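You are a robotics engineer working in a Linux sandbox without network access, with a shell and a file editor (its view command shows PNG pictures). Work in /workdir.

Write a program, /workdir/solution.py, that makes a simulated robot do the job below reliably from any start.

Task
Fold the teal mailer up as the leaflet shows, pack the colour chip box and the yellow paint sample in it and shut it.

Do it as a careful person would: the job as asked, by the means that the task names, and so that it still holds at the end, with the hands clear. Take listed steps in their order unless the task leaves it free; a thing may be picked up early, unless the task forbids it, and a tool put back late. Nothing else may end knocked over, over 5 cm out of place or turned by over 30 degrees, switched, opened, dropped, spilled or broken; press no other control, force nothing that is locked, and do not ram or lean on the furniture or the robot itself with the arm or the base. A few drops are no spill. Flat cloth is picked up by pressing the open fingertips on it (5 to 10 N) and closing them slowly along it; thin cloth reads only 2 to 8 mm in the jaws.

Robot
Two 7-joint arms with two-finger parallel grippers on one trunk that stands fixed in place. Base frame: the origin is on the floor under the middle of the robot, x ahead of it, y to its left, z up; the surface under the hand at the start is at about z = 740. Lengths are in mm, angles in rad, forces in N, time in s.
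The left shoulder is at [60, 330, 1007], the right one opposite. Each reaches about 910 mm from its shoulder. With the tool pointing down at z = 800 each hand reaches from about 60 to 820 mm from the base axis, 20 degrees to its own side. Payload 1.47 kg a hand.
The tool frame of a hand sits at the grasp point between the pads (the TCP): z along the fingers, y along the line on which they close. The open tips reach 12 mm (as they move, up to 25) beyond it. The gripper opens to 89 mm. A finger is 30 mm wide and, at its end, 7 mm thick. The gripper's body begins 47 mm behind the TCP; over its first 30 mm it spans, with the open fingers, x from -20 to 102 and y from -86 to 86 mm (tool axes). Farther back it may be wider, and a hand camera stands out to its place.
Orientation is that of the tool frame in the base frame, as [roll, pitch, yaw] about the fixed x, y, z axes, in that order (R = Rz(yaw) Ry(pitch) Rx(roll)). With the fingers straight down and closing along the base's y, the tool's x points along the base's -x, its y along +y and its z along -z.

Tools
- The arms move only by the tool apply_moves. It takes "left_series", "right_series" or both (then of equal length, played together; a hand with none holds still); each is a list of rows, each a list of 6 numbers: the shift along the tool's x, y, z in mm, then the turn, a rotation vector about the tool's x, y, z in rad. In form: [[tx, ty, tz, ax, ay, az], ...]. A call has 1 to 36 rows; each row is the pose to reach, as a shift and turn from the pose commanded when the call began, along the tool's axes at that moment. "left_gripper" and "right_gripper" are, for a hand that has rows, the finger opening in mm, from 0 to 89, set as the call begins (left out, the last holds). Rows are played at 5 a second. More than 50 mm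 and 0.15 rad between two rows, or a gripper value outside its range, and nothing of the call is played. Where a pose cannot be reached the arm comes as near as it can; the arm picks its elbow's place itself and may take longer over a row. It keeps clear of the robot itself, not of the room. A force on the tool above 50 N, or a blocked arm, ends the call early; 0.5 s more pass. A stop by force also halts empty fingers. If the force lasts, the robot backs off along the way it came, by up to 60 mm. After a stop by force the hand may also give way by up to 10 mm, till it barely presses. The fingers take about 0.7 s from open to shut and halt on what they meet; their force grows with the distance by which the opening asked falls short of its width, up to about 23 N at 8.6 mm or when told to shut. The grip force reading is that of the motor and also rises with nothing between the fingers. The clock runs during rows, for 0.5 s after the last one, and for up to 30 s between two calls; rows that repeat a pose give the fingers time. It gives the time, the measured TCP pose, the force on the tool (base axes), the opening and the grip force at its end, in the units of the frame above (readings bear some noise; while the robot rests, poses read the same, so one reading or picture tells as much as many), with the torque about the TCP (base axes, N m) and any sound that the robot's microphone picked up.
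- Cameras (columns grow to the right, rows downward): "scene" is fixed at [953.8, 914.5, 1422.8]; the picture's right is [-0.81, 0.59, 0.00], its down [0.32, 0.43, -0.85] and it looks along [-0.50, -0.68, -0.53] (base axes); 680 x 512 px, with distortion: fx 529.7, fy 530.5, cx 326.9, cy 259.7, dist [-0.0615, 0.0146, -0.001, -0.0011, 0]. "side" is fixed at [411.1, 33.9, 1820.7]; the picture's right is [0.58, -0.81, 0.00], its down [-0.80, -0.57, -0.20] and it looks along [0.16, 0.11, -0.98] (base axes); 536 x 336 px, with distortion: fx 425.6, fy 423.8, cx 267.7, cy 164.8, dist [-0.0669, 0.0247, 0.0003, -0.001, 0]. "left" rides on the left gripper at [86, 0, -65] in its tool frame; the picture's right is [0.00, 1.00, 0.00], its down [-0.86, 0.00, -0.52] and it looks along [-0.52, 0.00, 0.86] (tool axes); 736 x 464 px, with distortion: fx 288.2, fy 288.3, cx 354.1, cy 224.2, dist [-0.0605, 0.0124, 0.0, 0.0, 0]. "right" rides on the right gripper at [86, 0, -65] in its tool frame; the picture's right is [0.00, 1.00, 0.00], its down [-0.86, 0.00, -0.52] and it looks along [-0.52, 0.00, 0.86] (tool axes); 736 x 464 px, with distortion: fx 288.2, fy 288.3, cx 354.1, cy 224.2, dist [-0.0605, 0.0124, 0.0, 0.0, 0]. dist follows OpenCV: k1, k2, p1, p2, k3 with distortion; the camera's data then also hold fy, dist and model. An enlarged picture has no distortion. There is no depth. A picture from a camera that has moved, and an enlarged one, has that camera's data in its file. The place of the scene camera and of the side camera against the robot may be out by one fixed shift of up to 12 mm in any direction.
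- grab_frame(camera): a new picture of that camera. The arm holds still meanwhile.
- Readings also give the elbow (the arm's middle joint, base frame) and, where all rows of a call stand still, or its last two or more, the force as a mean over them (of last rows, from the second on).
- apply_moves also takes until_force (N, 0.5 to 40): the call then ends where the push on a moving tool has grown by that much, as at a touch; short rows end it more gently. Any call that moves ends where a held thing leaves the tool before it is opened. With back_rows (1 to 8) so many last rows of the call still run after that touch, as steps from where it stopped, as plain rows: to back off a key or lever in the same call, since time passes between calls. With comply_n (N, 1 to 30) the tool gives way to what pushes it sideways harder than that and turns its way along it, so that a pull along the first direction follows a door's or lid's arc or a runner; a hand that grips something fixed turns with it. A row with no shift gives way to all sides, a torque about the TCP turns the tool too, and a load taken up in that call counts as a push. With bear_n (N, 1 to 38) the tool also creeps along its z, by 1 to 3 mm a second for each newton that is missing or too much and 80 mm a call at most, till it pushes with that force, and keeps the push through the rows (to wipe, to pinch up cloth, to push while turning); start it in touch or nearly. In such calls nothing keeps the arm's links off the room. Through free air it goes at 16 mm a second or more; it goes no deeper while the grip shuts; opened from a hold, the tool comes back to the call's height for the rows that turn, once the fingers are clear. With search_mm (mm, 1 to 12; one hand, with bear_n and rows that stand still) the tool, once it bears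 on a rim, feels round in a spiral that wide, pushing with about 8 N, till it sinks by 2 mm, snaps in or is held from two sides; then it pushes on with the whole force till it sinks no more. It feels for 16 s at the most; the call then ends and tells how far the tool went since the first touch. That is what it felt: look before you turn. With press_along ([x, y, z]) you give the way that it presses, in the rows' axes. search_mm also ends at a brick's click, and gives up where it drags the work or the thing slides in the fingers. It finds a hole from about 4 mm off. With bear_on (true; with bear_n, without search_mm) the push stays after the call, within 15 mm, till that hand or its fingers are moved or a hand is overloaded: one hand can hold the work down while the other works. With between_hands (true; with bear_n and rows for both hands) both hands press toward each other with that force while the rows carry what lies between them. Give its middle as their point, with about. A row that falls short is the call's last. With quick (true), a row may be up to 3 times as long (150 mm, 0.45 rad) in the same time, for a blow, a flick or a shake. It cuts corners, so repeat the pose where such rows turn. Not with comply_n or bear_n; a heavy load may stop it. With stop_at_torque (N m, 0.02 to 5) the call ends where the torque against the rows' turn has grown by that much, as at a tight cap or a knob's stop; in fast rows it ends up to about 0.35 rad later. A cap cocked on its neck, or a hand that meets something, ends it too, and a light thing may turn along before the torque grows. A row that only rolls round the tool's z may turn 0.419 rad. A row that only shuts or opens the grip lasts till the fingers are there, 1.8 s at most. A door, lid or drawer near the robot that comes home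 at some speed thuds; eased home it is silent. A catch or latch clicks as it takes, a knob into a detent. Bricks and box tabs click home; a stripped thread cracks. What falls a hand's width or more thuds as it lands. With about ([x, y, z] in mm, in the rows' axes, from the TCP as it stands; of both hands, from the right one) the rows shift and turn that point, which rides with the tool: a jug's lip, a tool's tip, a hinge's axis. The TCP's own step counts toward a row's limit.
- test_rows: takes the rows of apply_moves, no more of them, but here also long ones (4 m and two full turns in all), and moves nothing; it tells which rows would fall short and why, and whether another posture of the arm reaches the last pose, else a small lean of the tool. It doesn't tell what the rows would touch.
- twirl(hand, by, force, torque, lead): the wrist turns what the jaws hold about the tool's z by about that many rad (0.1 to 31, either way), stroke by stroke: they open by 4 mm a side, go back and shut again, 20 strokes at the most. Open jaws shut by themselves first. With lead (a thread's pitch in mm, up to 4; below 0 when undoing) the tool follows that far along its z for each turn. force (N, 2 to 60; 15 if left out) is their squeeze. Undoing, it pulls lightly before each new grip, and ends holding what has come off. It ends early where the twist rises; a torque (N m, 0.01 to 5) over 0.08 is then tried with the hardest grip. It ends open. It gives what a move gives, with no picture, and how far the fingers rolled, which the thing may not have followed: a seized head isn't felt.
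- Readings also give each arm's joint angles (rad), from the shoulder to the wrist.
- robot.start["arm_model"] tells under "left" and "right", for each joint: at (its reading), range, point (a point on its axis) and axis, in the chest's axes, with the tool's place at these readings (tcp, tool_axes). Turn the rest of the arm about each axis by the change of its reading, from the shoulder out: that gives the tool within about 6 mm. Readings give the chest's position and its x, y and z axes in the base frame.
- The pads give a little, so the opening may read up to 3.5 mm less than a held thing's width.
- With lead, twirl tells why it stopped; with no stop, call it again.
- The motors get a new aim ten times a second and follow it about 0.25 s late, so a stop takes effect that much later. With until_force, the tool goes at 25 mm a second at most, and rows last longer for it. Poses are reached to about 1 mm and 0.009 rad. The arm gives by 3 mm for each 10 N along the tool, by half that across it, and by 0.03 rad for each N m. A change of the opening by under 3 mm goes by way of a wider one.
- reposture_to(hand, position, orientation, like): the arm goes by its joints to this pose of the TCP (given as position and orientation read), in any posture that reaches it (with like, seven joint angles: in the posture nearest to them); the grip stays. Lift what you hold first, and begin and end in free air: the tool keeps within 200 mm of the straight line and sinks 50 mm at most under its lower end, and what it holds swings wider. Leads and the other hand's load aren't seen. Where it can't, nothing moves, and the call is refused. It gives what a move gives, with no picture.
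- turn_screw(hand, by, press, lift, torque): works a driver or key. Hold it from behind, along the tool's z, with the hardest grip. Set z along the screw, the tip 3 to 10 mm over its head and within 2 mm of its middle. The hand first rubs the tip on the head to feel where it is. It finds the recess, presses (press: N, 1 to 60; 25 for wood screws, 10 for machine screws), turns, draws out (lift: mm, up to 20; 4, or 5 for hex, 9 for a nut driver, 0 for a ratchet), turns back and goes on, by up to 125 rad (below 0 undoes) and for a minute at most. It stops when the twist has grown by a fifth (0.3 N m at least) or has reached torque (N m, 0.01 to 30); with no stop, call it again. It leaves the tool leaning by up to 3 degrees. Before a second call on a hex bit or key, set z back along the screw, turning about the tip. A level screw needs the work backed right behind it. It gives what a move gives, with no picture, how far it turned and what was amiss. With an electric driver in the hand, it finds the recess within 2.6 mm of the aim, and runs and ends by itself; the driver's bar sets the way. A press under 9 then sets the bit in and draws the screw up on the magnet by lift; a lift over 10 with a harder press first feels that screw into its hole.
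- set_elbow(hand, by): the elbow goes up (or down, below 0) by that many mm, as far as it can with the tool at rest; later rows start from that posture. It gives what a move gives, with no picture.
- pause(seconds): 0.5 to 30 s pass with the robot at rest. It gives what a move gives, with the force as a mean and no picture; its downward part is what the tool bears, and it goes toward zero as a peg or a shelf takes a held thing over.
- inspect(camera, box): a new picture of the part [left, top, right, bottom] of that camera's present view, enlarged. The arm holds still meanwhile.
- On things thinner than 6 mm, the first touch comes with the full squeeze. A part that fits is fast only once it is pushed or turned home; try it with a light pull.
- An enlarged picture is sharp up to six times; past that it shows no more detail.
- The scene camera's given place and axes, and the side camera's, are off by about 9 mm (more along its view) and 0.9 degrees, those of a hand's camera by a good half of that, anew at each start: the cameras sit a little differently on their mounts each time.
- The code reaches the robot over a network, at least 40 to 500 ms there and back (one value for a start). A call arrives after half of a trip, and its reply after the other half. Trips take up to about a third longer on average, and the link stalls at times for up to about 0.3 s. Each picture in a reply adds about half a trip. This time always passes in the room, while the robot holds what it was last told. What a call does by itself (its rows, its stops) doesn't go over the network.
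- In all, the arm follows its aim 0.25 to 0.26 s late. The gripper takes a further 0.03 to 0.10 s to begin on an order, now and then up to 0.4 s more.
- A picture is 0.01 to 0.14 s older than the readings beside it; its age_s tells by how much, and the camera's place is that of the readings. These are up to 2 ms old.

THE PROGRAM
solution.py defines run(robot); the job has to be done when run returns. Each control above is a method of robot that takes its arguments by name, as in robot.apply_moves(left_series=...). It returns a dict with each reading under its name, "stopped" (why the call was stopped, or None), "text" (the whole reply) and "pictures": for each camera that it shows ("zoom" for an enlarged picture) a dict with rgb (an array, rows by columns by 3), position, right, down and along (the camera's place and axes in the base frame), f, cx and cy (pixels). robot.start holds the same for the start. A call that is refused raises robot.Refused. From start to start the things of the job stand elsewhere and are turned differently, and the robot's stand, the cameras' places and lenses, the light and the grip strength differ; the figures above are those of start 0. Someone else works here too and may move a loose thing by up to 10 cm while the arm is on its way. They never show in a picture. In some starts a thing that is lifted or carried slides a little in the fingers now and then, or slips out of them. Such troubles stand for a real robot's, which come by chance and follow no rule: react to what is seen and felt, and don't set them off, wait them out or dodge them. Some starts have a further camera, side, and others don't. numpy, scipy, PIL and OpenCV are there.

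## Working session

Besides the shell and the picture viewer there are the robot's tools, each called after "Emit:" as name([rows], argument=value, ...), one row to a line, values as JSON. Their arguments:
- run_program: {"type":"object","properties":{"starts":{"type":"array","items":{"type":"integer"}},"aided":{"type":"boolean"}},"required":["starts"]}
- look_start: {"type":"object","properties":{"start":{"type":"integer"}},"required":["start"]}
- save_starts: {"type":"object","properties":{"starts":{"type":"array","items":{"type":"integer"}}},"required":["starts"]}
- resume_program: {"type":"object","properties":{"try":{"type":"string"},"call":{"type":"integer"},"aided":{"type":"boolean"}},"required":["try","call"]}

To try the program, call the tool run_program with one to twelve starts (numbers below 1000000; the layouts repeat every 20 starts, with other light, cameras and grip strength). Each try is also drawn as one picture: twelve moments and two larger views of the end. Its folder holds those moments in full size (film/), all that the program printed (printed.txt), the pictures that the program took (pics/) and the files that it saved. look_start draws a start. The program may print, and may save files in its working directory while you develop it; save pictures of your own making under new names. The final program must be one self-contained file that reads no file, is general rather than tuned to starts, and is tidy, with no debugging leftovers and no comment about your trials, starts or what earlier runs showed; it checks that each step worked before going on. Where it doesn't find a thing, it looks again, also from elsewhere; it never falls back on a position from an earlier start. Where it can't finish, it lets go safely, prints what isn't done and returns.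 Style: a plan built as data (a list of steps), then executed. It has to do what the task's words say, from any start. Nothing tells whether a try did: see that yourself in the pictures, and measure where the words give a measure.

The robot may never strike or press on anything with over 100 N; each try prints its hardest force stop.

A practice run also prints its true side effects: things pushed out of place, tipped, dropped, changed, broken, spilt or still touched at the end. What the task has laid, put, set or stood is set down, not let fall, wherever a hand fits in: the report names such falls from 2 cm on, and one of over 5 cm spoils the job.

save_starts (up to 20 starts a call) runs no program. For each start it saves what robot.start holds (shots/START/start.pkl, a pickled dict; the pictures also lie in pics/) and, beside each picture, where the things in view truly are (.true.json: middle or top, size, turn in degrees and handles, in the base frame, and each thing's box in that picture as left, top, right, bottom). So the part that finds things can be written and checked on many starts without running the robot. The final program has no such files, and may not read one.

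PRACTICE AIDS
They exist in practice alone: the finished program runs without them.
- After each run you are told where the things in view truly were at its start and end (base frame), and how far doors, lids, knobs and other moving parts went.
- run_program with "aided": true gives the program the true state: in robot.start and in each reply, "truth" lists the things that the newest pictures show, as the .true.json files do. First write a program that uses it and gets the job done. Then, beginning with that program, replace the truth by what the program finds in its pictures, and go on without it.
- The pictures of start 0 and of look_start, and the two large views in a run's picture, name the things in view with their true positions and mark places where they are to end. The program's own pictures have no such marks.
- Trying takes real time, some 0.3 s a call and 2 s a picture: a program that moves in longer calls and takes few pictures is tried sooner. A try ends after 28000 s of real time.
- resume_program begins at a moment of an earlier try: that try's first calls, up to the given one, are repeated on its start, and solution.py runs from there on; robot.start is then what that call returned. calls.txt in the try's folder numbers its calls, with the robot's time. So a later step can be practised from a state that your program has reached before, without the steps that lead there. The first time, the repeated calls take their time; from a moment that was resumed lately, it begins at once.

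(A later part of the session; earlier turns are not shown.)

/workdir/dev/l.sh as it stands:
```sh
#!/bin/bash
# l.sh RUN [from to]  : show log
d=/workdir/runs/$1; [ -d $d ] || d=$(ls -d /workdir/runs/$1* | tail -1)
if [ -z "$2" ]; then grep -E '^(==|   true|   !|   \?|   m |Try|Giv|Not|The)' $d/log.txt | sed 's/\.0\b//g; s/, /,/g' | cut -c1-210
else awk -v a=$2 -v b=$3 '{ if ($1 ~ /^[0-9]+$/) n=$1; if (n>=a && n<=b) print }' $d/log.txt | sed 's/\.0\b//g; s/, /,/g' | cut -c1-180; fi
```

```bash
cd /workdir && dev/l.sh 056_start7 395 440 | grep -v "fly err"; echo; dev/l.sh 056_start8 362 408 | grep -v "fly err"
```

```text
  395 hold_rim<shut_lid R[-55.6,-52.9,72.4] F[-0.8,-0.4,-1.2] w0.2 q6=1 E-266
  396 touch<hold_rim R[-55.8,-54.5,66.7] F[-0.5,-0.7,0.3] w0.2 q6=1 E-264
  397 hold_rim<shut_lid R[-55.9,-54.9,66.5] F[-0.9,0.9,6.1] w0.2 q6=1 E-264
   ? 398 hold_rim left share 0.75 moved(-0,-0.1,0.3) seen err(-0.7,1.7,0.2) believed err(-0.7,1.9,-0.2) cpu 0.4
  399 fly<shut_lid L[122.1,8.2,241.9] F[-0.2,0.4,0] w72.1 q6=1.1 R[-55.8,-54.9,66.5] F[-0.5,0.5,6.6] w0.2 q6=1 E-266
  400 fly<shut_lid L[37.3,49.4,242.9] F[0.1,-0.4,0.1] w72.1 q6=0.6 R[-55.7,-54.8,66.5] F[-1,0.6,5.9] w0.2 q6=1 E-266
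  401 fly<shut_lid L[-0.8,67.1,228.7] F[-0.8,0.3,-0.5] w72.1 q6=0.6 R[-55.7,-54.8,66.5] F[-0.9,-0.1,7] w0.2 q6=1 E-266
   elbow left [  14.  274. 1296.] [  26.  293. 1300.] 
  403 fly<shut_lid L[0.9,65.5,229.8] F[0,-0.4,0.9] w72.1 q6=0.6 R[-55.6,-54.9,66.5] F[-0.9,1.4,6.1] w0.2 q6=1 E-266
  404 shut_lid L[0.5,-24.4,152.8] F[-1.1,1.3,1.7] w72.6 q6=0.6 R[-55.7,-55.4,66.4] F[-0.4,-0.1,6.4] w0.2 q6=1 E-266
  405 shut_lid L[-0.4,-13.4,139.2] F[-0.2,1.5,2.7] w47.4 q6=0.6 R[-55.7,-55.2,66.4] F[-0.5,-0.3,5.1] w0.2 q6=1 E-266
  406 shut_lid L[0.1,-23.2,123.2] F[-0.5,-0.9,2.8] w47.4 q6=0.9 R[-55.6,-55.3,66.4] F[-0.8,0.4,6.6] w0.2 q6=1 E-266
  407 release_rim<shut_lid L[-0,-23.5,123.5] F[-0.9,-0.3,2.8] w48 q6=0.9 R[-149.5,-52.9,99.4] F[1,-0.4,-0.6] w0.2 q6=1.1 E-303
  408 shut_lid L[0.4,-23.6,123.2] F[-0.2,-0.9,3] w48 q6=0.9 R[-171.1,61.9,100] F[0.7,-0.1,-0.1] w0.2 q6=1.1 E-317
  409 fly<shut_lid L[0.4,-23.5,123.1] F[1.1,-0.6,2.3] w48 q6=0.9 R[-136.2,95.5,76.7] F[0.2,0.4,-0.5] w0.2 q6=0.5 E-315
  410 fly<shut_lid L[0.4,-23.5,123.1] F[0.5,-0.6,2.4] w48 q6=0.9 R[-121.9,113.6,66.4] F[0.1,0.4,-0.4] w0.2 q6=0.5 E-307
  411 shut_lid R[8.2,67.7,38.8] F[1,0.3,0.4] w0.2 q6=0.4 E-200
  412 shut_lid L[1.3,-27.1,109.9] F[-1.7,-1.7,1] w47.4 q6=1.1 E-200
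  413 shut_lid L[0.2,-23.4,98] F[-1.3,-1.8,2.3] w47.9 q6=1.3 E-200
  414 shut_lid L[0.2,-16.3,90] F[-0.8,-3.6,4.9] w48.4 q6=1.2 E-200
  415 shut_lid L[1.1,-18.4,83.8] F[0.6,-0.8,4.6] w48.4 q6=1.4 R[7.4,68.3,38.8] F[0.3,2.5,-0.6] w0.2 q6=0.4 E-200
  416 shut_lid L[0.6,-22.1,81.2] F[2.1,3.7,12.2] w50.8 q6=1.6 E-200
  417 shut_lid L[0.8,-23.5,82.8] F[3.2,-3.5,18.2] w50.8 q6=1.4 E-200
   ! 418 stopped in row 4 (left hand): the held thing left the tool; the commanded pose is now the measured one
  418 shut_lid L[0.9,-22.8,84.2] F[-0.3,-0.9,1.8] w49.4 q6=1.3 E-200
  419 shut_lid L[0.1,-24.4,84.5] F[8.1,2,25.9] w51.3 q6=1.2 E-200
  420 shut_lid L[-1.3,-25.3,69.9] F[-0.7,-3.4,4.5] w49 q6=1 R[7.7,68.7,37.9] F[-0.9,2.4,0.2] w0.2 q6=0.4 E-200
   ! 421 stopped in row 4 (left hand): the held thing left the tool; the commanded pose is now the measured one
  421 shut_lid L[-1.4,-24,67.6] F[1,-0.6,3.3] w47.5 q6=0.9 E-200
  422 shut_lid L[-1.4,-22,67.2] F[-0.6,1.3,6.2] w48.4 q6=0.8 E-200
  423 shut_lid L[-2,-21,63.8] F[-0.7,1.5,7.1] w49.9 q6=0.7 E-200
   ! 424 stopped in row 3 (left hand): the held thing left the tool; the commanded pose is now the measured one
  424 shut_lid L[-0,-21.6,71.3] F[0.4,1.6,3] w47.6 q6=0.7 R[-0.9,77.9,45.9] F[0.6,0.1,0.5] w0.2 q6=0.4 E-214
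  425 shut_lid L[-0.4,-20.3,117] F[-0.2,-0.1,0.1] w47.6 q6=0.8 R[-41.6,116.7,77.1] F[-0.1,0.6,-0.2] w0.2 q6=0.4 E-273
  426 shut_lid R[-159.1,89,108.6] F[-0.1,1,0.1] w0.2 q6=1 E-312
  427 fly<stand_by L[79.8,-22.5,127.4] F[-0.1,-0.9,0.5] w0 q6=0.8 R[-183.3,-34.6,150.1] F[0,0,0.2] w0.2 q6=1.6 E-235
   elbow left [ 216.  423. 1247.] [ 177.  305. 1280.] 
   elbow right [ 239. -235. 1225.] [ 237. -274. 1241.] 
  430 fly<stand_by L[173.5,-22.9,145.9] F[0.1,-0.9,0] w0 q6=1.3 E-274
  431 fly<stand_by L[193.1,-25.3,148.3] F[-0.2,-0.7,0] w0 q6=1.4 E-274
  432 fly<stand_by L[195.3,-24.8,149.9] F[-0.3,-0.2,-1] w0 q6=1.4 R[-186.7,-34,150.2] F[-0.5,0.2,-0.1] w0.2 q6=1.5 E-269
   m share 0.76 err(-0.6,2.2,-0.3) cpu 3.3 Lh2+5 Lh3+6 Rbe-7
   m share 0.85 err(-0.4,2.3,-0.2) cpu 3.9 
== shut the lid call 440 t=732 cpu=61 E-317 clicks 2 M(516.7,39.7,87.5) FW=88 BW=93 lid=48 tuck=57 Lfe=90 Lbe=90 Lh1=90 Lh2=90 Lh3=90 Lwing=88 Rfe=90 Rbe=90 Rh1=90 Rh2=90 Rh3=90 Rw
   true M(519,40,87.8) Lwing=88 FW=87 Rfe=89 Lbe=90 Lfe=89 tuck=53 lid=50 Lh3=89 Lh2=90 Rh1=90 BW=91 Lh1=90 Rwing=89 Rbe=90 Rh2=90 Rh3=89 | (510,80,-178) (515,17,-2)

  362 fly<stand_by R[-183.3,-37.5,150.2] F[-0.1,-0.2,0.1] w0.2 q6=1.3 E-342
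  363 fly<stand_by L[101.8,10.2,242.4] F[-0.6,-0.6,-0.9] w0 q6=1.8 E-342
  364 fly<stand_by L[175.5,-7.9,244.1] F[0.3,-1.1,0.2] w0 q6=1.6 E-342
  365 fly<stand_by L[194.3,-14.9,149.7] F[0.2,0.6,-1] w0 q6=1.4 E-342
  366 fly<stand_by L[194.4,-11.8,150.2] F[0.5,-0.1,-0.4] w0 q6=1.4 E-342
   m share 0.88 err(-0.8,1.7,-0) cpu 1.8 
== fold the tuck flap call 370 t=618 cpu=51 E-342 clicks 2 M(531.3,38.3,86) FW=88 BW=90 lid=-12 tuck=53 Lfe=90 Lbe=90 Lh1=90 Lh2=90 Lh3=90 Lwing=87 Rfe=90 Rbe=90 Rh1=90 Rh2=90 Rh3=
   true M(533,39,86) Lfe=89 FW=88 Rwing=88 Rbe=89 Lh1=90 Lh2=92 Rh2=92 Rh3=87 lid=-9 Rh1=90 Lh3=88 BW=88 tuck=52 Lbe=89 Lwing=87 Rfe=89 | (528,80,-179) (533,16,176)
  371 hold_rim<shut_lid R[-55.9,-53.6,70.4] F[0.2,-0.2,0.9] w0.2 q6=0.8 E-312
  372 touch<hold_rim R[-55.7,-54,66.7] F[1.1,0.4,0.8] w0.2 q6=0.8 E-311
  373 hold_rim<shut_lid R[-55.3,-54.7,66.2] F[-0.8,1.2,6.1] w0.2 q6=0.8 E-314
   ? 374 hold_rim left share 0.77 moved(0.3,-0.6,0.4) seen err(-1.6,2,-0.1) believed err(-1.9,2.6,-0.5) cpu 0.4
  375 fly<shut_lid L[120.7,16.2,244] F[0.7,0.8,0.1] w72.2 q6=1.1 R[-55.2,-54.7,66.3] F[-0.8,1.3,6.7] w0.2 q6=0.8 E-314
  376 fly<shut_lid L[31,53.5,243.3] F[-0.9,-0.5,-0.1] w72.2 q6=0.6 R[-55.2,-54.7,66.2] F[-0.9,0.6,6.3] w0.2 q6=0.8 E-314
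  377 fly<shut_lid L[-0.3,65.3,231.1] F[0.2,-0.5,-0.6] w72.2 q6=0.5 R[-55.2,-54.7,66.3] F[-0.5,1.4,7] w0.2 q6=0.8 E-314
   elbow left [  -8.  255. 1289.] [  27.  301. 1302.] 
  379 shut_lid L[-0.3,-21.3,153.4] F[0.6,1.7,3.1] w72.3 q6=0.5 R[-55.2,-55.3,66.4] F[-1.2,-0.1,6] w0.2 q6=0.8 E-314
  380 shut_lid L[-0.2,-11.4,140.2] F[0.5,0,2.5] w48.2 q6=0.5 R[-55.2,-55.3,66.5] F[-0.6,0.6,6.3] w0.2 q6=0.8 E-314
  381 shut_lid L[0.5,-20.2,125.6] F[0.5,-0.2,2.6] w48.2 q6=0.9 R[-55.2,-55.4,66.4] F[-0.3,0.4,5.5] w0.2 q6=0.8 E-314
  382 release_rim<shut_lid L[0.4,-20.6,125.3] F[1.3,1.8,1.5] w48.2 q6=0.9 R[-148.9,-53.4,102.1] F[0.2,0.1,-0.2] w0.2 q6=1 E-343
  383 shut_lid L[0.3,-20.8,125.4] F[0.4,-1.3,2.2] w48.8 q6=0.9 R[-170.2,60,98.4] F[-0.7,-0.4,-0.1] w0.2 q6=1 E-334
  384 fly<shut_lid R[-135.5,95.1,76.7] F[-0.2,-0.2,0.6] w0.2 q6=0.5 E-306
  385 fly<shut_lid R[-120.3,112.8,67] F[-0.2,-0.3,-0.1] w0.2 q6=0.5 E-300
  386 shut_lid R[9.2,67.8,39.3] F[0.8,-0.8,0.7] w0.2 q6=0.7 E-78
  387 shut_lid L[-0.5,-23.5,112.3] F[-0.2,-0.9,1.6] w48 q6=1.1 E-78
  388 shut_lid L[0.8,-20.3,99.7] F[0.3,-2.1,1.7] w48.7 q6=1.2 E-80
  389 shut_lid L[0.2,-12.2,91.5] F[-0.2,-2.1,3.3] w47.8 q6=1.2 R[8.4,68,39.7] F[0.2,2.3,1] w0.2 q6=0.7 E-80
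  390 shut_lid L[-0.3,-15.9,85.2] F[-1,-1,2.8] w48.6 q6=1.3 E-80
  391 shut_lid L[0.5,-21,78.2] F[-1.1,0.3,1.9] w48.6 q6=1.5 E-75
  392 shut_lid L[0.8,-21.2,75.2] F[-0.7,-3.8,3.7] w49.3 q6=1.3 E-79
  393 shut_lid L[0.9,-21.7,72] F[-1.2,-1.8,4.4] w48.5 q6=1.2 E-79
  394 shut_lid L[1.1,-22.2,69.8] F[-0.3,-1.9,3.9] w48.5 q6=1 E-79
  395 shut_lid L[0.1,-22.4,66.2] F[1.7,-0.6,3.1] w47.9 q6=0.8 E-79
  396 shut_lid L[-1,-20.2,62.7] F[0.8,0.5,4.3] w47.9 q6=0.7 E-79
  397 shut_lid L[1.1,-21,121.2] F[0.3,0.1,0] w47.5 q6=0.8 R[-40.3,115.2,78.9] F[-0.5,-0.6,-0.7] w0.2 q6=0.6 E-130
  398 shut_lid R[-159.6,89,110.3] F[0.1,0.6,-0.7] w0.2 q6=1.6 E-118
  399 fly<stand_by L[80.5,-18.3,131.3] F[0.8,1.1,-0.5] w0 q6=0.8 R[-186.1,-42.7,150.1] F[-1,0.6,-0.7] w0.2 q6=1.9 E-177
   elbow left [ 209.  405. 1253.] [ 183.  325. 1276.] 
   elbow right [ 250. -177. 1175.] [ 239. -276. 1242.] 
  402 fly<stand_by L[173.8,-15.2,146.6] F[0.4,1,-0.3] w0 q6=1.2 E-279
  403 fly<stand_by L[193.2,-14.6,150.7] F[0.4,0.2,-1.4] w0 q6=1.3 E-279
   m share 0.76 err(-1.1,1.9,-0.4) cpu 2.5 lid-7
== shut the lid call 407 t=679 cpu=55 E-343 clicks 2 M(526,41,85.6) FW=85 BW=93 lid=84 tuck=88 Lfe=90 Lbe=90 Lh1=90 Lh2=90 Lh3=90 Lwing=87 Rfe=90 Rbe=90 Rh1=90 Rh2=90 Rh3=90 Rwing=
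   true M(528,42,86) Lfe=89 FW=85 Rwing=89 Rbe=90 Lh1=90 Lh2=91 Rh2=92 Rh3=88 lid=91 Rh1=90 Lh3=88 BW=91 tuck=88 Lbe=90 Lwing=89 Rfe=89 | (525,85,-179) (528,18,176)
The mailer is folded,packed and shut.
```

```bash
cd /workdir && for s in 11 6 7 8 10 13; do echo "--- $s"; grep -E "fold_back_wall" runs/056_start$s/log.txt | sed 's/\.0\b//g; s/, /,/g' | cut -c1-150 | sed -n '6,16p'; grep -A1 -E "^== fold up the back" runs/056_start$s/log.txt | grep true | cut -c1-100; done
```

```text
--- 11
   ? 91 fold_back_wall left share 0.75 moved(0.3,2.4,-0) seen err(1.4,4.1,0.3) believed err(1.1,1.7,0.3) cpu 0.4
  92 fly<fold_back_wall L[122.4,90,145.8] F[-0.4,-0.4,0.3] w60 q6=0.8 R[-156.9,3.6,5.8] F[0.2,2.8,30.3] w63.3 q6=0.5 E-255
  93 fly<fold_back_wall L[50.6,215.4,144.3] F[-0.3,0.2,-0.1] w60 q6=0.5 R[-156.9,3.5,5.8] F[1,3.7,29.1] w63.3 q6=0.5 E-255
  95 fly<fold_back_wall L[23.6,259.3,75.5] F[-0.2,0.4,-0.2] w60 q6=0.3 R[-156.9,3.6,5.8] F[0.6,3.2,30.8] w63.3 q6=0.5 E-255
  97 fly<fold_back_wall L[26.5,256.4,73.3] F[-0.2,0.7,-0.1] w60 q6=0.5 R[-156.9,3.5,5.7] F[1,3,29.8] w63.3 q6=0.5 E-255
  98 fold_back_wall L[26.6,223,-5.3] F[2,3.5,-0.5] w60.9 q6=0.4 R[-157.1,3.3,5.8] F[0.8,4,31.4] w63.3 q6=0.5 E-255
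  99 fold_back_wall L[26.2,-100.9,155] F[0.4,0.1,-0.3] w60.2 q6=0.2 R[-157,3.2,5.7] F[1.3,2.9,30.2] w63.3 q6=0.5 E-255
  100 fold_back_wall L[25.4,-58.8,126.5] F[-0.1,0.6,1.8] w59.9 q6=0.2 R[-157,3.4,5.8] F[1,2.1,29.9] w63.3 q6=0.5 E-255
  101 fold_back_wall L[23.9,-31.3,94.2] F[-0.1,1,0.3] w0.1 q6=0.2 R[-157,3.4,5.7] F[1.6,1.8,29.6] w63.3 q6=0.5 E-255
  102 fold_back_wall L[23.7,20.3,39.6] F[-1.2,1.1,1.5] w0.1 q6=0.1 R[-157,3.4,5.7] F[1.6,2.4,29.7] w63.3 q6=0.5 E-255
  103 fold_back_wall L[25.1,14,32.3] F[1.7,3.8,11] w0.1 q6=0.1 R[-157,3.5,5.7] F[1.6,1.8,29.2] w63.3 q6=0.5 E-255
   true M(538.0,37.0,88.9) Lbe=-18 FW=74 BW=86 Rbe=-18 | (643.0,360.0,179.0) (758.0,-391.0,-139.0)
--- 6
  93 fly<fold_back_wall L[126.1,78.3,145.3] F[-0.5,0.2,-0.1] w59.7 q6=0.8 R[-157.5,2.4,5.6] F[2.7,3.2,31.2] w62.8 q6=0.5 E-298
  94 fly<fold_back_wall L[51.3,214.7,142.9] F[-0.9,-0.5,0.3] w59.7 q6=0.5 R[-157.5,2.5,5.5] F[1.7,3.2,32.2] w62.8 q6=0.5 E-298
  96 fly<fold_back_wall L[25.7,261.2,73.9] F[0.1,0.9,0.8] w59.7 q6=0.4 R[-157.5,2.5,5.5] F[1.7,3,31.6] w62.8 q6=0.5 E-298
  98 fly<fold_back_wall L[25.3,257,73.8] F[0.1,-0.1,1] w59.7 q6=0.4 R[-157.5,2.5,5.5] F[2.2,3.7,31] w62.8 q6=0.5 E-298
  99 fold_back_wall L[25.1,222.4,-5.1] F[0.1,3.5,0.7] w60.9 q6=0.5 R[-157.5,2.5,5.5] F[1.5,3,32] w62.8 q6=0.5 E-298
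  100 fold_back_wall L[24.9,-102.5,155] F[0.4,0.6,0.4] w60.5 q6=0.3 R[-157.5,2.4,5.5] F[2.7,3.4,32] w62.8 q6=0.5 E-298
  101 fold_back_wall L[25.2,-59.9,125.1] F[-0,-0.4,0.5] w60 q6=0.5 R[-157.5,2.4,5.5] F[1.1,2.3,31.9] w62.8 q6=0.5 E-298
  102 fold_back_wall L[25.2,-34.3,95.8] F[-0.3,1,0.2] w0.1 q6=0.4 R[-157.6,2.4,5.5] F[1.6,3.2,31.6] w62.8 q6=0.5 E-298
  103 fold_back_wall L[25.3,17.4,39.4] F[0,0.2,1.8] w0.1 q6=0.3 R[-157.6,2.4,5.4] F[1.6,3.6,31.8] w62.8 q6=0.5 E-298
  104 fold_back_wall L[25.1,12.6,33.3] F[1.9,3.1,10] w0.1 q6=0.3 R[-157.6,2.4,5.5] F[1.8,2.8,30.9] w62.8 q6=0.5 E-298
  105 fold_back_wall L[24.9,10.3,29.5] F[4.1,6,18.7] w0.1 q6=0.4 R[-157.6,2.5,5.4] F[1.9,2.9,31] w62.4 q6=0.5 E-298
   true M(540.0,37.0,89.3) Rbe=-37 BW=94 FW=66 Lbe=-37 | (641.0,359.0,180.0) (704.0,-349.0,-97.0)
--- 7
   ? 91 fold_back_wall left share 0.75 moved(0.2,0.4,-0) seen err(1,2.7,-0.4) believed err(0.8,2.3,-0.4) cpu 0.4
  92 fly<fold_back_wall L[123.1,88.9,144.2] F[0.3,0.1,0] w60.2 q6=0.8 R[-157.2,3.3,6] F[0.8,2.2,30.9] w63 q6=0.6 E-242
  93 fly<fold_back_wall L[48.4,212.9,143.1] F[-0.1,-0.7,0.5] w60.2 q6=0.6 R[-157.2,3.4,5.9] F[0.6,2.9,31] w62.7 q6=0.6 E-242
  95 fly<fold_back_wall L[20.8,256.8,75.9] F[-0.2,-0.2,-0.1] w60.2 q6=0.3 R[-157.2,3.4,6] F[1.5,1.7,31.9] w62.7 q6=0.6 E-242
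  97 fly<fold_back_wall L[24.8,258.2,73.9] F[-0.5,1.2,0.4] w60.2 q6=0.3 R[-157.2,3.4,6] F[1,3.3,31.5] w62.7 q6=0.6 E-242
  98 fold_back_wall L[27.3,221.7,-6] F[-0.4,1.9,0.1] w60.2 q6=0.6 R[-157.2,3.4,5.9] F[0.1,3.3,31.5] w62.9 q6=0.6 E-242
  99 fold_back_wall L[28.7,-98.4,152.4] F[-1.1,0.5,0.6] w60.2 q6=0.3 R[-157.2,3.3,5.8] F[0.7,2.6,31.7] w62.4 q6=0.6 E-242
  100 fold_back_wall L[28,-58.4,123.3] F[-0.6,-0.1,0.8] w59.7 q6=0.5 R[-157.2,3.2,5.8] F[0.9,1.9,30.7] w62.4 q6=0.6 E-242
  101 fold_back_wall L[27,-31.7,92.2] F[-1,1.1,0.1] w0.1 q6=0.4 R[-157.2,3.2,5.8] F[1,2.2,31] w62.4 q6=0.6 E-242
  102 fold_back_wall L[27.8,19.2,37.6] F[-0,0.9,1.9] w0.1 q6=0.4 R[-157.2,3.2,5.8] F[1.3,1.7,31.1] w62.4 q6=0.6 E-242
  103 fold_back_wall L[27.9,13.7,31.4] F[2,3.4,13.3] w0.1 q6=0.4 R[-157.2,3.3,5.8] F[1.1,2.3,30.6] w62.4 q6=0.6 E-242
   true M(540.0,39.0,89.3) FW=76 Lbe=-18 BW=86 Rbe=-18 | (541.0,436.0,-180.0) (547.0,-385.0,72.0)
--- 8
   ? 91 fold_back_wall left share 0.78 moved(0.8,-0.3,0.2) seen err(-0.2,2.2,-0.2) believed err(-1,2.5,-0.4) cpu 0.4
  92 fly<fold_back_wall L[125.5,90,144.2] F[-0.7,-0.5,0.7] w60.6 q6=0.8 R[-159.2,1.7,5.6] F[2,4,31.5] w63.6 q6=0.5 E-294
  93 fly<fold_back_wall L[50.4,213.6,142] F[-0.3,-0.1,-0.3] w60.6 q6=0.5 R[-159.2,1.7,5.6] F[1,3.9,31.7] w63.6 q6=0.5 E-294
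  95 fly<fold_back_wall L[27.2,257.4,76.1] F[0,-0.4,0.1] w60.6 q6=0.3 R[-159.3,1.7,5.7] F[0.5,3.5,31.4] w63.9 q6=0.5 E-294
  97 fly<fold_back_wall L[24.2,257.1,74.3] F[-0.6,0.1,-0.6] w60.6 q6=0.4 R[-159.3,1.7,5.8] F[0.8,3.7,31.9] w64.1 q6=0.5 E-294
  98 fold_back_wall L[23.1,221,-5.3] F[0.2,2.7,0] w60.6 q6=0.5 R[-159.3,1.4,5.6] F[2.2,3.6,32.4] w63.4 q6=0.5 E-294
  99 fold_back_wall L[20.3,-101.5,153.7] F[-0.5,0.3,0] w60.2 q6=0.3 R[-159.3,1.4,5.6] F[0.6,3.7,32] w63.4 q6=0.5 E-294
  100 fold_back_wall L[19.1,-58.7,124.9] F[0,-0.1,0.3] w60.2 q6=0.5 R[-159.3,1.4,5.6] F[0.7,3.4,31.4] w63.4 q6=0.5 E-294
  101 fold_back_wall L[19.1,-30.9,94.7] F[-0.7,0.8,0.5] w0.3 q6=0.4 R[-159.3,1.4,5.6] F[1.3,3.2,31.5] w63.4 q6=0.5 E-294
  102 fold_back_wall L[21,17.9,38.3] F[1,2.3,1.6] w0.3 q6=0.4 R[-159.3,1.4,5.6] F[-0.2,2.7,31.3] w63.4 q6=0.5 E-294
  103 fold_back_wall L[21,12,32.7] F[1.6,4.4,10.6] w0.3 q6=0.4 R[-159.3,1.4,5.6] F[1.3,3.6,31] w63.4 q6=0.5 E-294
   true M(540.0,38.0,88.9) FW=77 Rbe=-18 BW=86 Lbe=-18 | (486.0,456.0,-142.0) (649.0,-281.0,-180.0)
--- 10
  88 fly<fold_back_wall L[120.3,92.5,146.5] F[-0.9,0.1,0.1] w60.7 q6=0.8 R[-158.1,-0.4,5.5] F[0.6,2.8,31.9] w64.4 q6=0.6 E-233
  89 fly<fold_back_wall L[49.6,218.1,142.8] F[-0.5,0.9,0.3] w60.7 q6=0.6 R[-158.1,-0.5,5.5] F[0.7,3.1,31.9] w64.4 q6=0.6 E-233
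  91 fly<fold_back_wall L[25.7,258,75] F[0.5,-0.6,-0.1] w60.7 q6=0.3 R[-158.1,-0.4,5.5] F[-0,3,32.4] w64.4 q6=0.6 E-233
  93 fold_back_wall L[25.1,221.8,-4.6] F[0.3,2.1,0.1] w60.7 q6=0.4 R[-158.1,-0.4,5.5] F[1.2,3.5,32.5] w64.4 q6=0.6 E-234
  94 fold_back_wall L[24.5,-98.5,154.5] F[0.5,0.4,1] w60.7 q6=0.2 R[-158.1,-0.5,5.5] F[1.2,2.7,30.2] w64.4 q6=0.6 E-234
  95 fold_back_wall L[23.2,-55.4,125.9] F[0.2,0.6,-0.1] w60.7 q6=0.4 R[-158.1,-0.5,5.5] F[0.7,2.8,31] w64.4 q6=0.6 E-234
  96 fold_back_wall L[24.2,-31.4,96.3] F[-0.1,0.7,0.7] w0.2 q6=0.3 R[-158.1,-0.5,5.5] F[0.8,3.4,31.4] w64.4 q6=0.6 E-234
  97 fold_back_wall L[25.2,18.7,40.5] F[0.7,0.4,2] w0.2 q6=0.2 R[-158.1,-0.5,5.4] F[0.6,3.4,32] w64.4 q6=0.6 E-234
  98 fold_back_wall L[24.3,15.6,32.2] F[0.6,2.1,7.6] w0.2 q6=0.2 R[-158.1,-0.5,5.4] F[0.5,2.6,31.4] w64.4 q6=0.6 E-234
  99 fold_back_wall L[24,13.3,29.1] F[3,4.9,17.4] w0.2 q6=0.2 R[-158.1,-0.5,5.5] F[0.5,2.1,31.1] w64.4 q6=0.6 E-234
  100 fold_back_wall L[24,11.2,26.2] F[4.6,7.5,22.9] w0.2 q6=0.2 R[-158.1,-0.5,5.5] F[0.9,2.3,31] w64.1 q6=0.6 E-234
   true M(541.0,45.0,89.6) Rbe=-27 BW=89 Lbe=-27 FW=66 | (401.0,401.0,20.0) (552.0,-355.0,-180.0)
--- 13
  105 fly<fold_back_wall L[124.1,88.4,145.9] F[-0,-0.1,0.2] w60.2 q6=0.8 R[-156.8,0.2,5.8] F[2.1,2.8,29.4] w63.3 q6=0.5 E-283
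  106 fly<fold_back_wall L[48.7,214.5,142.6] F[-0.5,-1.2,0.2] w60.2 q6=0.5 R[-156.8,0.2,5.7] F[2.8,2.4,30.6] w63.3 q6=0.5 E-283
  108 fly<fold_back_wall L[24.3,256.8,74.5] F[0.3,-0,-0.4] w60.2 q6=0.3 R[-156.7,0.3,5.7] F[2.6,3.3,30.5] w63.3 q6=0.5 E-283
  110 fold_back_wall L[24.8,222.4,-4.5] F[-0.1,3.3,-0.3] w60.8 q6=0.4 R[-156.7,0.2,5.7] F[3.1,2.5,30.4] w63.3 q6=0.5 E-283
  111 fold_back_wall L[24.8,-100.9,155.5] F[-0.7,0.5,0.2] w60.3 q6=0.2 R[-156.8,0.2,5.7] F[2.4,3.3,31.2] w63.3 q6=0.5 E-283
  112 fold_back_wall L[25.1,-58.4,125.5] F[-0.4,0.7,0.3] w59.8 q6=0.2 R[-156.8,0.2,5.7] F[2.3,2.2,29.6] w63.3 q6=0.5 E-283
  113 fold_back_wall L[24.5,-31.9,95.7] F[-0.3,0.9,-0.1] w0 q6=0.2 R[-156.9,0.2,5.7] F[2.4,2.7,30.5] w63.3 q6=0.5 E-283
  114 fold_back_wall L[24.6,18.8,40.1] F[-1.5,2,1.1] w0 q6=0.1 R[-156.9,0.2,5.7] F[2.6,3,29.7] w63.3 q6=0.5 E-283
  115 fold_back_wall L[25.1,13.7,33] F[1.3,2.1,11] w0 q6=0.1 R[-156.8,0.3,5.7] F[2.3,2,29.9] w63.3 q6=0.5 E-283
  116 fold_back_wall L[24.8,11.4,29.1] F[3,6.4,20.2] w0 q6=0.1 R[-156.8,0.3,5.7] F[2.6,2,29.8] w63.3 q6=0.5 E-283
  117 fold_back_wall L[24.8,9.2,26.1] F[3.5,7.8,25.8] w0 q6=0.1 R[-156.8,0.2,5.7] F[2.7,1.7,29.4] w63.3 q6=0.5 E-283
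   true M(539.0,39.0,89.6) Rbe=-17 FW=77 Lbe=-17 BW=86 | (548.0,435.0,0.0) (572.0,-354.0,-180.0)
```

```bash
cd /workdir && for s in 11 6 7 8 10 13; do echo "--- $s"; grep -E "^  [0-9]+ fold_back_wall" runs/056_start$s/log.txt | sed 's/\.0\b//g; s/, /,/g; s/ fold_back_wall//; s/ w[0-9.]* q6=[-0-9.]*//g; s/ E-[0-9]*//' | sed -n '6,13p' | cut -c1-50 | tr '\n' ';' ; echo; done; grep -E "^==|Trying" runs/056_start{11,8,10,13}/log.txt | sed -E 's/runs.056_start//; s/.log.txt:==//; s/ cpu.*//' | awk -F' call' '{printf "%s;", $1} END {print ""}' | sed 's/fold //g; s/the //g'
```

```text
--- 11
  103 L[25.1,14,32.3] F[1.7,3.8,11] R[-157,3.5,5.7;  104 L[24.9,11.1,28.7] F[3.7,7.4,21.8] R[-157,3.5;  105 L[24.8,9.3,25.9] F[3.6,9.1,26.9] R[-157.1,3.;  106 L[24.8,7.7,23.5] F[3.7,10.8,32.9] R[-157.1,3;  107 L[25.6,123.6,113] F[0,-0.1,0.2] R[-157.1,3.5;  108 L[231.4,127.3,199.3] F[0.7,0,0.1] R[-157.2,3;  109 R[-159.3,8.5,33.3] F[0.7,-1.4,0.4];  110 R[-157.6,4.6,84.1] F[0.3,-0.2,0.1];
--- 6
  104 L[25.1,12.6,33.3] F[1.9,3.1,10] R[-157.6,2.4;  105 L[24.9,10.3,29.5] F[4.1,6,18.7] R[-157.6,2.5;  106 L[24.9,8,26.3] F[5.8,8.8,23.9] R[-157.6,2.5,;  107 L[24.7,6.7,24.3] F[6.5,9.9,28.2] R[-157.6,2.;  108 L[24.8,4.6,20] F[4.7,8,25.3] R[-157.6,2.5,5.;  109 L[24.8,3.7,17.5] F[5.3,7.4,25.6] R[-157.7,2.;  110 L[25.8,122.7,112.7] F[0,0,-0.2] R[-157.7,2.2;  111 L[230.5,128.9,200.3] F[-0.3,-0.2,0] R[-157.7;
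--- 7
  103 L[27.9,13.7,31.4] F[2,3.4,13.3] R[-157.2,3.3;  104 L[27.9,11.2,28] F[5.6,6.7,21.9] R[-157.2,3.4;  105 L[27.6,9.5,25.5] F[5.8,9.3,26.3] R[-157.3,3.;  106 L[27.7,7.9,23.2] F[6.1,9.7,30] R[-157.2,3.4,;  107 L[28.1,123.4,112.5] F[0.2,0.2,0.5] R[-157.2,;  108 L[231.8,128.5,199.4] F[-0,0.3,-0.3] R[-157.2;  109 R[-159.8,5.5,37] F[-0.1,-1.4,4.3];  110 R[-156.3,6,81] F[0.5,-1.3,0.9];
--- 8
  103 L[21,12,32.7] F[1.6,4.4,10.6] R[-159.3,1.4,5;  104 L[20.9,9.6,29.4] F[4.2,6.3,18] R[-159.3,1.4,;  105 L[20.9,7.5,26.5] F[5.7,8.8,24.6] R[-159.3,1.;  106 L[20.8,6.2,24.2] F[7,11.7,29.7] R[-159.3,1.4;  107 L[20.3,122.6,112] F[-0.3,-0.2,-0.8] R[-159.3;  108 L[226.5,126.2,200.4] F[0.1,0.3,-0.1] R[-159.;  109 R[-164.9,5.3,35.7] F[0,-1.7,3];  110 R[-157.6,3.7,80.7] F[0.3,-0.5,-0.6];
--- 10
  98 L[24.3,15.6,32.2] F[0.6,2.1,7.6] R[-158.1,-0.;  99 L[24,13.3,29.1] F[3,4.9,17.4] R[-158.1,-0.5,5;  100 L[24,11.2,26.2] F[4.6,7.5,22.9] R[-158.1,-0.;  101 L[23.9,10.1,24.1] F[6.1,9.7,28.2] R[-158.2,-;  102 L[23.9,8.1,20.3] F[5,10.1,29.4] R[-158.2,-0.;  103 L[24,125.1,115.2] F[0.6,1.1,0.1] R[-158.2,-0;  104 L[230.8,131.7,198.8] F[0.1,0.8,-0.1] R[-158.;  105 R[-160.8,2.7,35.1] F[-0.2,-1.3,3.3];
--- 13
  115 L[25.1,13.7,33] F[1.3,2.1,11] R[-156.8,0.3,5;  116 L[24.8,11.4,29.1] F[3,6.4,20.2] R[-156.8,0.3;  117 L[24.8,9.2,26.1] F[3.5,7.8,25.8] R[-156.8,0.;  118 L[24.9,7.9,23.8] F[4.3,10.4,30.9] R[-156.9,0;  119 L[24.8,124.2,113.9] F[-0.6,-0.6,0.4] R[-157,;  120 L[230.2,128.8,200.9] F[-0.2,-0.9,0.2] R[-157;  121 R[-159.4,4.3,35.9] F[0.8,-0.8,3.4];  122 R[-157.3,3.5,79.7] F[-0.5,0.7,-0.6];
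11 find mailer and goods;11 move goods out of way;11 up front wall;11 up back wall;11 in right ears;11 in left ears;11 roll in left side wall;11 roll in right side wall;11 pack yellow paint sample;11 make room beside it;11 pack colour chip box;11 lid's left wing;11 lid's right wing;11 tuck flap;11 shut lid;8 find mailer and goods;8 move goods out of way;8 up front wall;8 up back wall;8 in right ears;8 in left ears;8 roll in left side wall;8 roll in right side wall;8 pack yellow paint sample;8 make room beside it;8 pack colour chip box;8 lid's left wing;8 lid's right wing;8 tuck flap;8 shut lid;10 find mailer and goods;10 move goods out of way;10 up front wall;10 up back wall;10 in right ears;10 in left ears;10 roll in left side wall;10 roll in right side wall;10 pack yellow paint sample;10 make room beside it;10 pack colour chip box;10 lid's left wing;10 lid's right wing;10 tuck flap;10 shut lid;13 find mailer and goods;13 move goods out of way;13 up front wall;13 up back wall;13 in right ears;13 in left ears;13 in left ears;13 roll in left side wall;13 roll in right side wall;13 pack yellow paint sample;13 make room beside it;13 pack colour chip box;13 lid's left wing;13 lid's right wing;13 tuck flap;13 shut lid;
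```

```bash
cd /workdir && ls runs/056_start7/film | head -20; ls runs/056_start7/pics | tail -40 | tr '\n' ' '; for s in 11 8 10 13; do grep -E "^   true" runs/056_start$s/log.txt | tail -2 | head -1 | cut -c1-200;  grep -E "^== fold the tuck" runs/056_start$s/log.txt | cut -c1-110; done; for s in 0 3 1 2; do grep -E "^   true" runs/051_start$s/log.txt | tail -2 | head -1 | cut -c1-200; grep -E "^== (fold the tuck|shut)" runs/051_start$s/log.txt | cut -c1-110; done
```

```text
00_0s.png
01_49s.png
02_90s.png
03_178s.png
04_275s.png
05_415s.png
06_508s.png
07_592s.png
08_664s.png
09_810s.png
10_877s.png
11_949s.png
528_scene.json 528_scene.png 529_side.json 529_side.png 533_left.json 533_left.png 565_left.json 565_left.png 566_right.json 566_right.png 567_scene.json 567_scene.png 568_side.json 568_side.png 569_left.json 569_left.png 570_right.json 570_right.png 571_scene.json 571_scene.png 572_side.json 572_side.png 576_left.json 576_left.png 612_left.json 612_left.png 613_right.json 613_right.png 614_scene.json 614_scene.png 615_side.json 615_side.png 616_left.json 616_left.png 617_right.json 617_right.png 618_scene.json 618_scene.png 619_side.json 619_side.png    true M(539.0,33.0,88.2) Lh3=89 Lh2=90 Lfe=89 Lh1=90 Lbe=89 FW=86 Lwing=90 BW=87 lid=-8 Rfe=89 Rh1=90 Rbe=89 tuck=52 Rwing=90 Rh2=92 Rh3=88 | (529.0,76.0,-176.0) (532.0,12.0,178.0)
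== fold the tuck flap call 395 t=639 cpu=48 E-313 clicks 2 M(537.6,35.2,88.1) FW=88 BW=89 lid=-10 tuck=51 Lfe=
   true M(533.0,39.0,86.0) Lfe=89 FW=88 Rwing=88 Rbe=89 Lh1=90 Lh2=92 Rh2=92 Rh3=87 lid=-9 Rh1=90 Lh3=88 BW=88 tuck=52 Lbe=89 Lwing=87 Rfe=89 | (528.0,80.0,-179.0) (533.0,16.0,176.0)
== fold the tuck flap call 370 t=618 cpu=51 E-342 clicks 2 M(531.3,38.3,86.0) FW=88 BW=90 lid=-12 tuck=53 Lfe=
   true M(530.0,46.0,87.1) Rwing=89 Rbe=89 lid=-9 BW=88 tuck=52 Lh3=87 Rh1=90 Rh2=92 Lh2=93 Rh3=88 Lh1=90 Lwing=91 Lbe=89 Lfe=89 FW=87 Rfe=89 | (522.0,84.0,2.0) (532.0,19.0,176.0)
== fold the tuck flap call 357 t=683 cpu=51 E-310 clicks 2 M(527.2,44.5,86.6) FW=88 BW=89 lid=-11 tuck=53 Lfe=
   true M(531.0,37.0,91.8) Rh3=91 Lfe=89 Rh2=88 Rbe=89 Lh2=91 Lh3=88 Rh1=90 Lh1=90 Rwing=89 FW=89 Rfe=89 Lbe=89 lid=-9 BW=88 tuck=52 Lwing=88 | (527.0,79.0,5.0) (530.0,16.0,-178.0)
== fold the tuck flap call 405 t=705 cpu=55 E-339 clicks 2 M(529.4,37.8,91.7) FW=89 BW=89 lid=-11 tuck=52 Lfe=
   true M(537.0,41.0,92.2) Lh3=95 Lh2=85 Lh1=90 Lbe=89 Lfe=89 Lwing=89 BW=87 FW=88 lid=-8 tuck=52 Rbe=89 Rfe=89 Rwing=89 Rh1=90 Rh2=90 Rh3=90 | (525.0,83.0,-174.0) (535.0,20.0,2.0)
== fold the tuck flap call 398 t=821 cpu=78 E-307 clicks 2 M(535.5,41.4,92.5) FW=88 BW=90 lid=-12 tuck=53 Lfe=
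== shut the lid call 436 t=894 cpu=84 E-328 clicks 2 M(532.0,41.0,93.3) FW=87 BW=92 lid=92 tuck=84 Lfe=90 Lbe=
   true M(535.0,41.0,87.8) Rh3=98 Rbe=89 Rh2=81 Rwing=88 Rh1=90 tuck=52 Rfe=89 BW=83 lid=-4 Lwing=86 Lbe=89 FW=88 Lh1=90 Lh2=87 Lh3=92 Lfe=89 | (526.0,80.0,-1.0) (536.0,15.0,178.0)
== fold the tuck flap call 407 t=695 cpu=75 E-325 clicks 2 M(532.9,38.5,87.2) FW=91 BW=85 lid=-6 tuck=52 Lfe=9
== shut the lid call 444 t=756 cpu=80 E-412 clicks 2 M(528.1,38.5,86.5) FW=87 BW=93 lid=84 tuck=85 Lfe=90 Lbe=
   true M(534.0,36.0,91.8) Rh3=88 Rh2=92 Rbe=89 Rwing=88 Rh1=90 Rfe=89 BW=87 lid=-8 tuck=52 FW=87 Lwing=89 Lbe=89 Lh3=96 Lh2=84 Lh1=90 Lfe=89 | (523.0,77.0,-175.0) (532.0,15.0,2.0)
== fold the tuck flap call 404 t=842 cpu=74 E-346 clicks 2 M(532.0,37.0,91.9) FW=87 BW=90 lid=-13 tuck=52 Lfe=
== shut the lid call 443 t=917 cpu=80 E-348 clicks 2 M(527.9,35.0,92.4) FW=85 BW=92 lid=92 tuck=85 Lfe=90 Lbe=
   true M(532.0,43.0,87.8) Rh3=94 Rh2=86 Rh1=90 Rfe=89 Rbe=89 Lfe=89 FW=88 Lh3=89 Lh2=90 Lh1=90 Rwing=87 BW=87 Lbe=89 Lwing=89 lid=-8 tuck=52 | (528.0,84.0,0.0) (531.0,21.0,-2.0)
== fold the tuck flap call 372 t=715 cpu=72 E-358 clicks 2 M(530.0,42.9,87.6) FW=88 BW=90 lid=-12 tuck=53 Lfe=
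== shut the lid call 420 t=800 cpu=78 E-505 clicks 2 M(527.3,41.4,87.6) FW=86 BW=93 lid=83 tuck=87 Lfe=90 Lbe=
```

```bash
cd /workdir && dev/l.sh 056_start7 386 404 | cut -c1-120; echo; dev/l.sh 056_start7 441 552 | grep -E "^  [0-9]+ shut_lid L" | cut -c1-100 | sed 's/ shut_lid//; s/ q6=[0-9.]*//' | awk 'NR%1==0' | head -48
```

```text
  386 fly<stand_by R[-185,-34.7,150.4] F[-0.1,0.4,-0.2] w0.2 q6=1.4 E-303
  387 fly<stand_by L[101.1,0.3,242] F[-0.4,0.2,0.2] w0 q6=1.8 E-304
  388 fly<stand_by L[176.7,-17.5,242.2] F[-0.4,0.7,0.2] w0 q6=1.6 E-304
  389 fly<stand_by L[196.5,-21.6,150.9] F[-0.3,-0,0.7] w0 q6=1.4 E-304
  390 fly<stand_by L[194,-24.7,148.4] F[-0,0.4,0.4] w0 q6=1.4 E-304
   m share 0.83 err(-0.7,1.9,-0.2) cpu 2 
== fold the tuck flap call 394 t=666 cpu=52 E-304 clicks 2 M(530.1,36.4,88.7) FW=93 BW=89 lid=-13 tuck=52 Lfe=90 Lbe=90 
   true M(532,37,88.9) Lwing=88 FW=89 Rfe=89 Lbe=89 Lfe=89 tuck=53 lid=-10 Lh3=89 Lh2=90 Rh1=90 BW=87 Lh1=90 Rwing=90 Rb
  395 hold_rim<shut_lid R[-55.6,-52.9,72.4] F[-0.8,-0.4,-1.2] w0.2 q6=1 E-266
  396 touch<hold_rim R[-55.8,-54.5,66.7] F[-0.5,-0.7,0.3] w0.2 q6=1 E-264
  397 hold_rim<shut_lid R[-55.9,-54.9,66.5] F[-0.9,0.9,6.1] w0.2 q6=1 E-264
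   ? 398 hold_rim left share 0.75 moved(-0,-0.1,0.3) seen err(-0.7,1.7,0.2) believed err(-0.7,1.9,-0.2) cpu 0.4
  399 fly<shut_lid L[122.1,8.2,241.9] F[-0.2,0.4,0] w72.1 q6=1.1 R[-55.8,-54.9,66.5] F[-0.5,0.5,6.6] w0.2 q6=1 E-266
  400 fly<shut_lid L[37.3,49.4,242.9] F[0.1,-0.4,0.1] w72.1 q6=0.6 R[-55.7,-54.8,66.5] F[-1,0.6,5.9] w0.2 q6=1 E-266
  401 fly<shut_lid L[-0.8,67.1,228.7] F[-0.8,0.3,-0.5] w72.1 q6=0.6 R[-55.7,-54.8,66.5] F[-0.9,-0.1,7] w0.2 q6=1 E-266
   elbow left [  14.  274. 1296.] [  26.  293. 1300.] 
  403 fly<shut_lid L[0.9,65.5,229.8] F[0,-0.4,0.9] w72.1 q6=0.6 R[-55.6,-54.9,66.5] F[-0.9,1.4,6.1] w0.2 q6=1 E-266
  404 shut_lid L[0.5,-24.4,152.8] F[-1.1,1.3,1.7] w72.6 q6=0.6 R[-55.7,-55.4,66.4] F[-0.4,-0.1,6.4] w0.2 q6=1 E-266

  449 L[0.2,-21.3,153] F[-0,-0.2,0.1] w71.8 R[-57.7,-54.3,66.3] F[-0.3,0.7,6.4] w0.2
  450 L[0.3,-11.4,139.2] F[-0.1,-0.1,-0.7] w47.9 R[-57.7,-54.3,66.3] F[-0.3,1.5,6] w
  451 L[-1.6,-20.6,123.4] F[-0.3,-0.3,0.3] w47.9 R[-57.7,-54.4,66.3] F[-0.2,0.2,6.2]
  457 L[-1,-24.1,108.7] F[0.1,0.1,0.7] w48.7 E-172
  458 L[-0.8,-21.2,97.6] F[1.2,-2.4,0.8] w48.5 R[6.8,68.1,39.6] F[-0.6,3.3,0.4] w0.2
  459 L[0.2,-17.3,92] F[1,-5.6,3.6] w49.2 R[6.6,68.9,39.5] F[-1.3,5,1.3] w0.2 q6=0.4
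  460 L[0.1,-20.2,84.6] F[0.7,-5.6,3.3] w49.2 R[6.7,69.3,39.4] F[-0.8,5.6,1.1] w0.2 
  461 L[0.7,-24.2,76.7] F[0.2,-4.6,1.5] w48.7 R[6.8,69.3,39.5] F[-0.6,4.1,0.7] w0.2 
  462 L[0.8,-22.9,72.2] F[1.7,-5.8,3.3] w49.6 R[7,69.6,39.5] F[-0.3,4.4,0.4] w0.2 q6
  463 L[-0.3,-23.3,68.9] F[1.2,-3.6,0.8] w48.3 R[6.9,69.2,39.4] F[-0.1,4.1,-0.5] w0.
  464 L[-0,-23.7,67.6] F[0.8,-4.2,3.3] w48.3 R[6.9,68.9,39.2] F[-0.5,4.1,0] w0.2 q6=0.
  465 L[-1.2,-22.3,65.4] F[1.7,2.1,7.7] w48.3 E-174
  466 L[-2.9,-20.5,61.7] F[1.2,2.9,6.8] w49.4 E-174
  467 L[0.3,-20.7,118.1] F[-0.2,0.1,-0.1] w47.6 R[-41.9,116,79.2] F[0.6,0,-0.5] w0.2
  492 L[1.8,-21.4,154.2] F[-0.1,-0.1,-0] w71.9 R[-57,-56.1,66] F[-0.6,0.8,6.9] w0.2 
  493 L[1.9,-10.8,139.9] F[-0.9,-0.6,0.6] w48 R[-57,-56.1,66] F[-0.9,0.5,6.4] w0.2 q
  494 L[1.2,-19.9,123.8] F[0.1,-0.8,1.5] w48 R[-57,-56,66] F[-0.7,0.9,7.7] w0.2 q6=0
  500 L[0.4,-23.7,109.6] F[0,-0.4,-0.3] w48 E-172
  501 L[0.2,-21.3,99.3] F[-0.1,-3.3,1.7] w48.8 R[6.9,66,38.2] F[0.9,2.3,0.3] w0.2 q6
  502 L[1.1,-16,92.1] F[-0.5,-7.3,4] w49.8 R[7.3,67.7,38.3] F[-1.2,5.1,1.5] w0.2 q6=
  503 L[1.9,-19.6,85.6] F[-0,-6.4,3] w49.4 R[7.7,68.1,38.3] F[-0.7,6.7,1.4] w0.2 q6=
  504 L[1.4,-24.1,77.2] F[0.4,-6.4,3.2] w49.4 R[7.4,67.8,38.2] F[-1.5,5.9,1.2] w0.2 
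  505 L[1.5,-22.8,73.1] F[0.6,-7,2.5] w49.4 R[7.5,68.8,38] F[0.1,6.2,0.5] w0.2 q6=0.
  506 L[1.1,-22.9,69.9] F[-0.2,-6,0.9] w49.2 R[7.5,68.6,38] F[0.3,6.3,1.7] w0.2 q6=0
  507 L[0.7,-24.4,68.2] F[0.5,-6.2,3.1] w49.2 R[7.1,67.7,37.9] F[0.2,5.9,0.4] w0.2 q6=
  508 L[0.4,-22.3,66.2] F[0.9,-0.4,2.3] w47.8 E-171
  509 L[-0.3,-22.2,66.2] F[2.4,0.4,5.4] w48.5 E-171
  510 L[-1.5,-20.5,61.3] F[-0.2,2.2,5.9] w49.9 E-171
  511 L[-0.5,-22.4,119.9] F[0.3,-0.2,0.5] w47.9 R[-44,116.4,78.7] F[-0.1,-0.7,0] w0.
  534 L[-0.2,-20.6,155.2] F[0.1,-0.1,-0.1] w72.5 R[-53.4,-55.6,66.3] F[-1,1.1,6.9] w
  535 L[-1.1,-9.1,141.8] F[0.2,-0.3,0.5] w48.3 R[-53.4,-55.6,66.3] F[-0.7,0.8,6.9] w
  536 L[0.3,-19.1,124.3] F[0.1,-0.1,-0.2] w48.3 R[-53.3,-55.5,66.3] F[-0.8,1.9,6.4] w0
  544 L[-0.7,-22.7,110.8] F[0.1,-0.7,0.4] w48.3 E-89
  545 L[0.1,-20.7,98.2] F[0,-3.8,0.9] w48.6 R[5.6,69,36.1] F[-0.3,2.4,1.2] w0.2 q6=0
  546 L[0.3,-13.8,91.8] F[-0.3,-6,2.9] w49.6 R[5.7,70.3,36] F[-0.8,5.5,1.3] w0.2 q6=
  547 L[0.5,-18.3,85.5] F[0.1,-7.6,3] w49.6 R[6,69.8,36.1] F[-0,5.3,1.7] w0.2 q6=0.7
  548 L[0.6,-21.9,77.8] F[0.8,-5.7,3] w49.2 R[6.1,69.9,36] F[-0.3,5.8,0.5] w0.2 q6=0
  549 L[0.1,-20.8,72.9] F[-0.5,-8.5,2] w49.6 R[6,70.4,36] F[0.1,6.2,1] w0.2 q6=0.7 E
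  550 L[-0.1,-21.5,69.7] F[-0.1,-3.7,0.9] w49.2 R[6,70.1,36] F[-0.8,5.5,0.1] w0.2 q6
  551 L[-0,-22.2,68.4] F[1.2,-4.7,3.6] w48.1 R[5.8,69.7,36] F[-0.3,4.9,1.1] w0.2 q6=
  552 L[-0.8,-19.6,69.6] F[0.5,-0.6,2.2] w63.5 E-89
```

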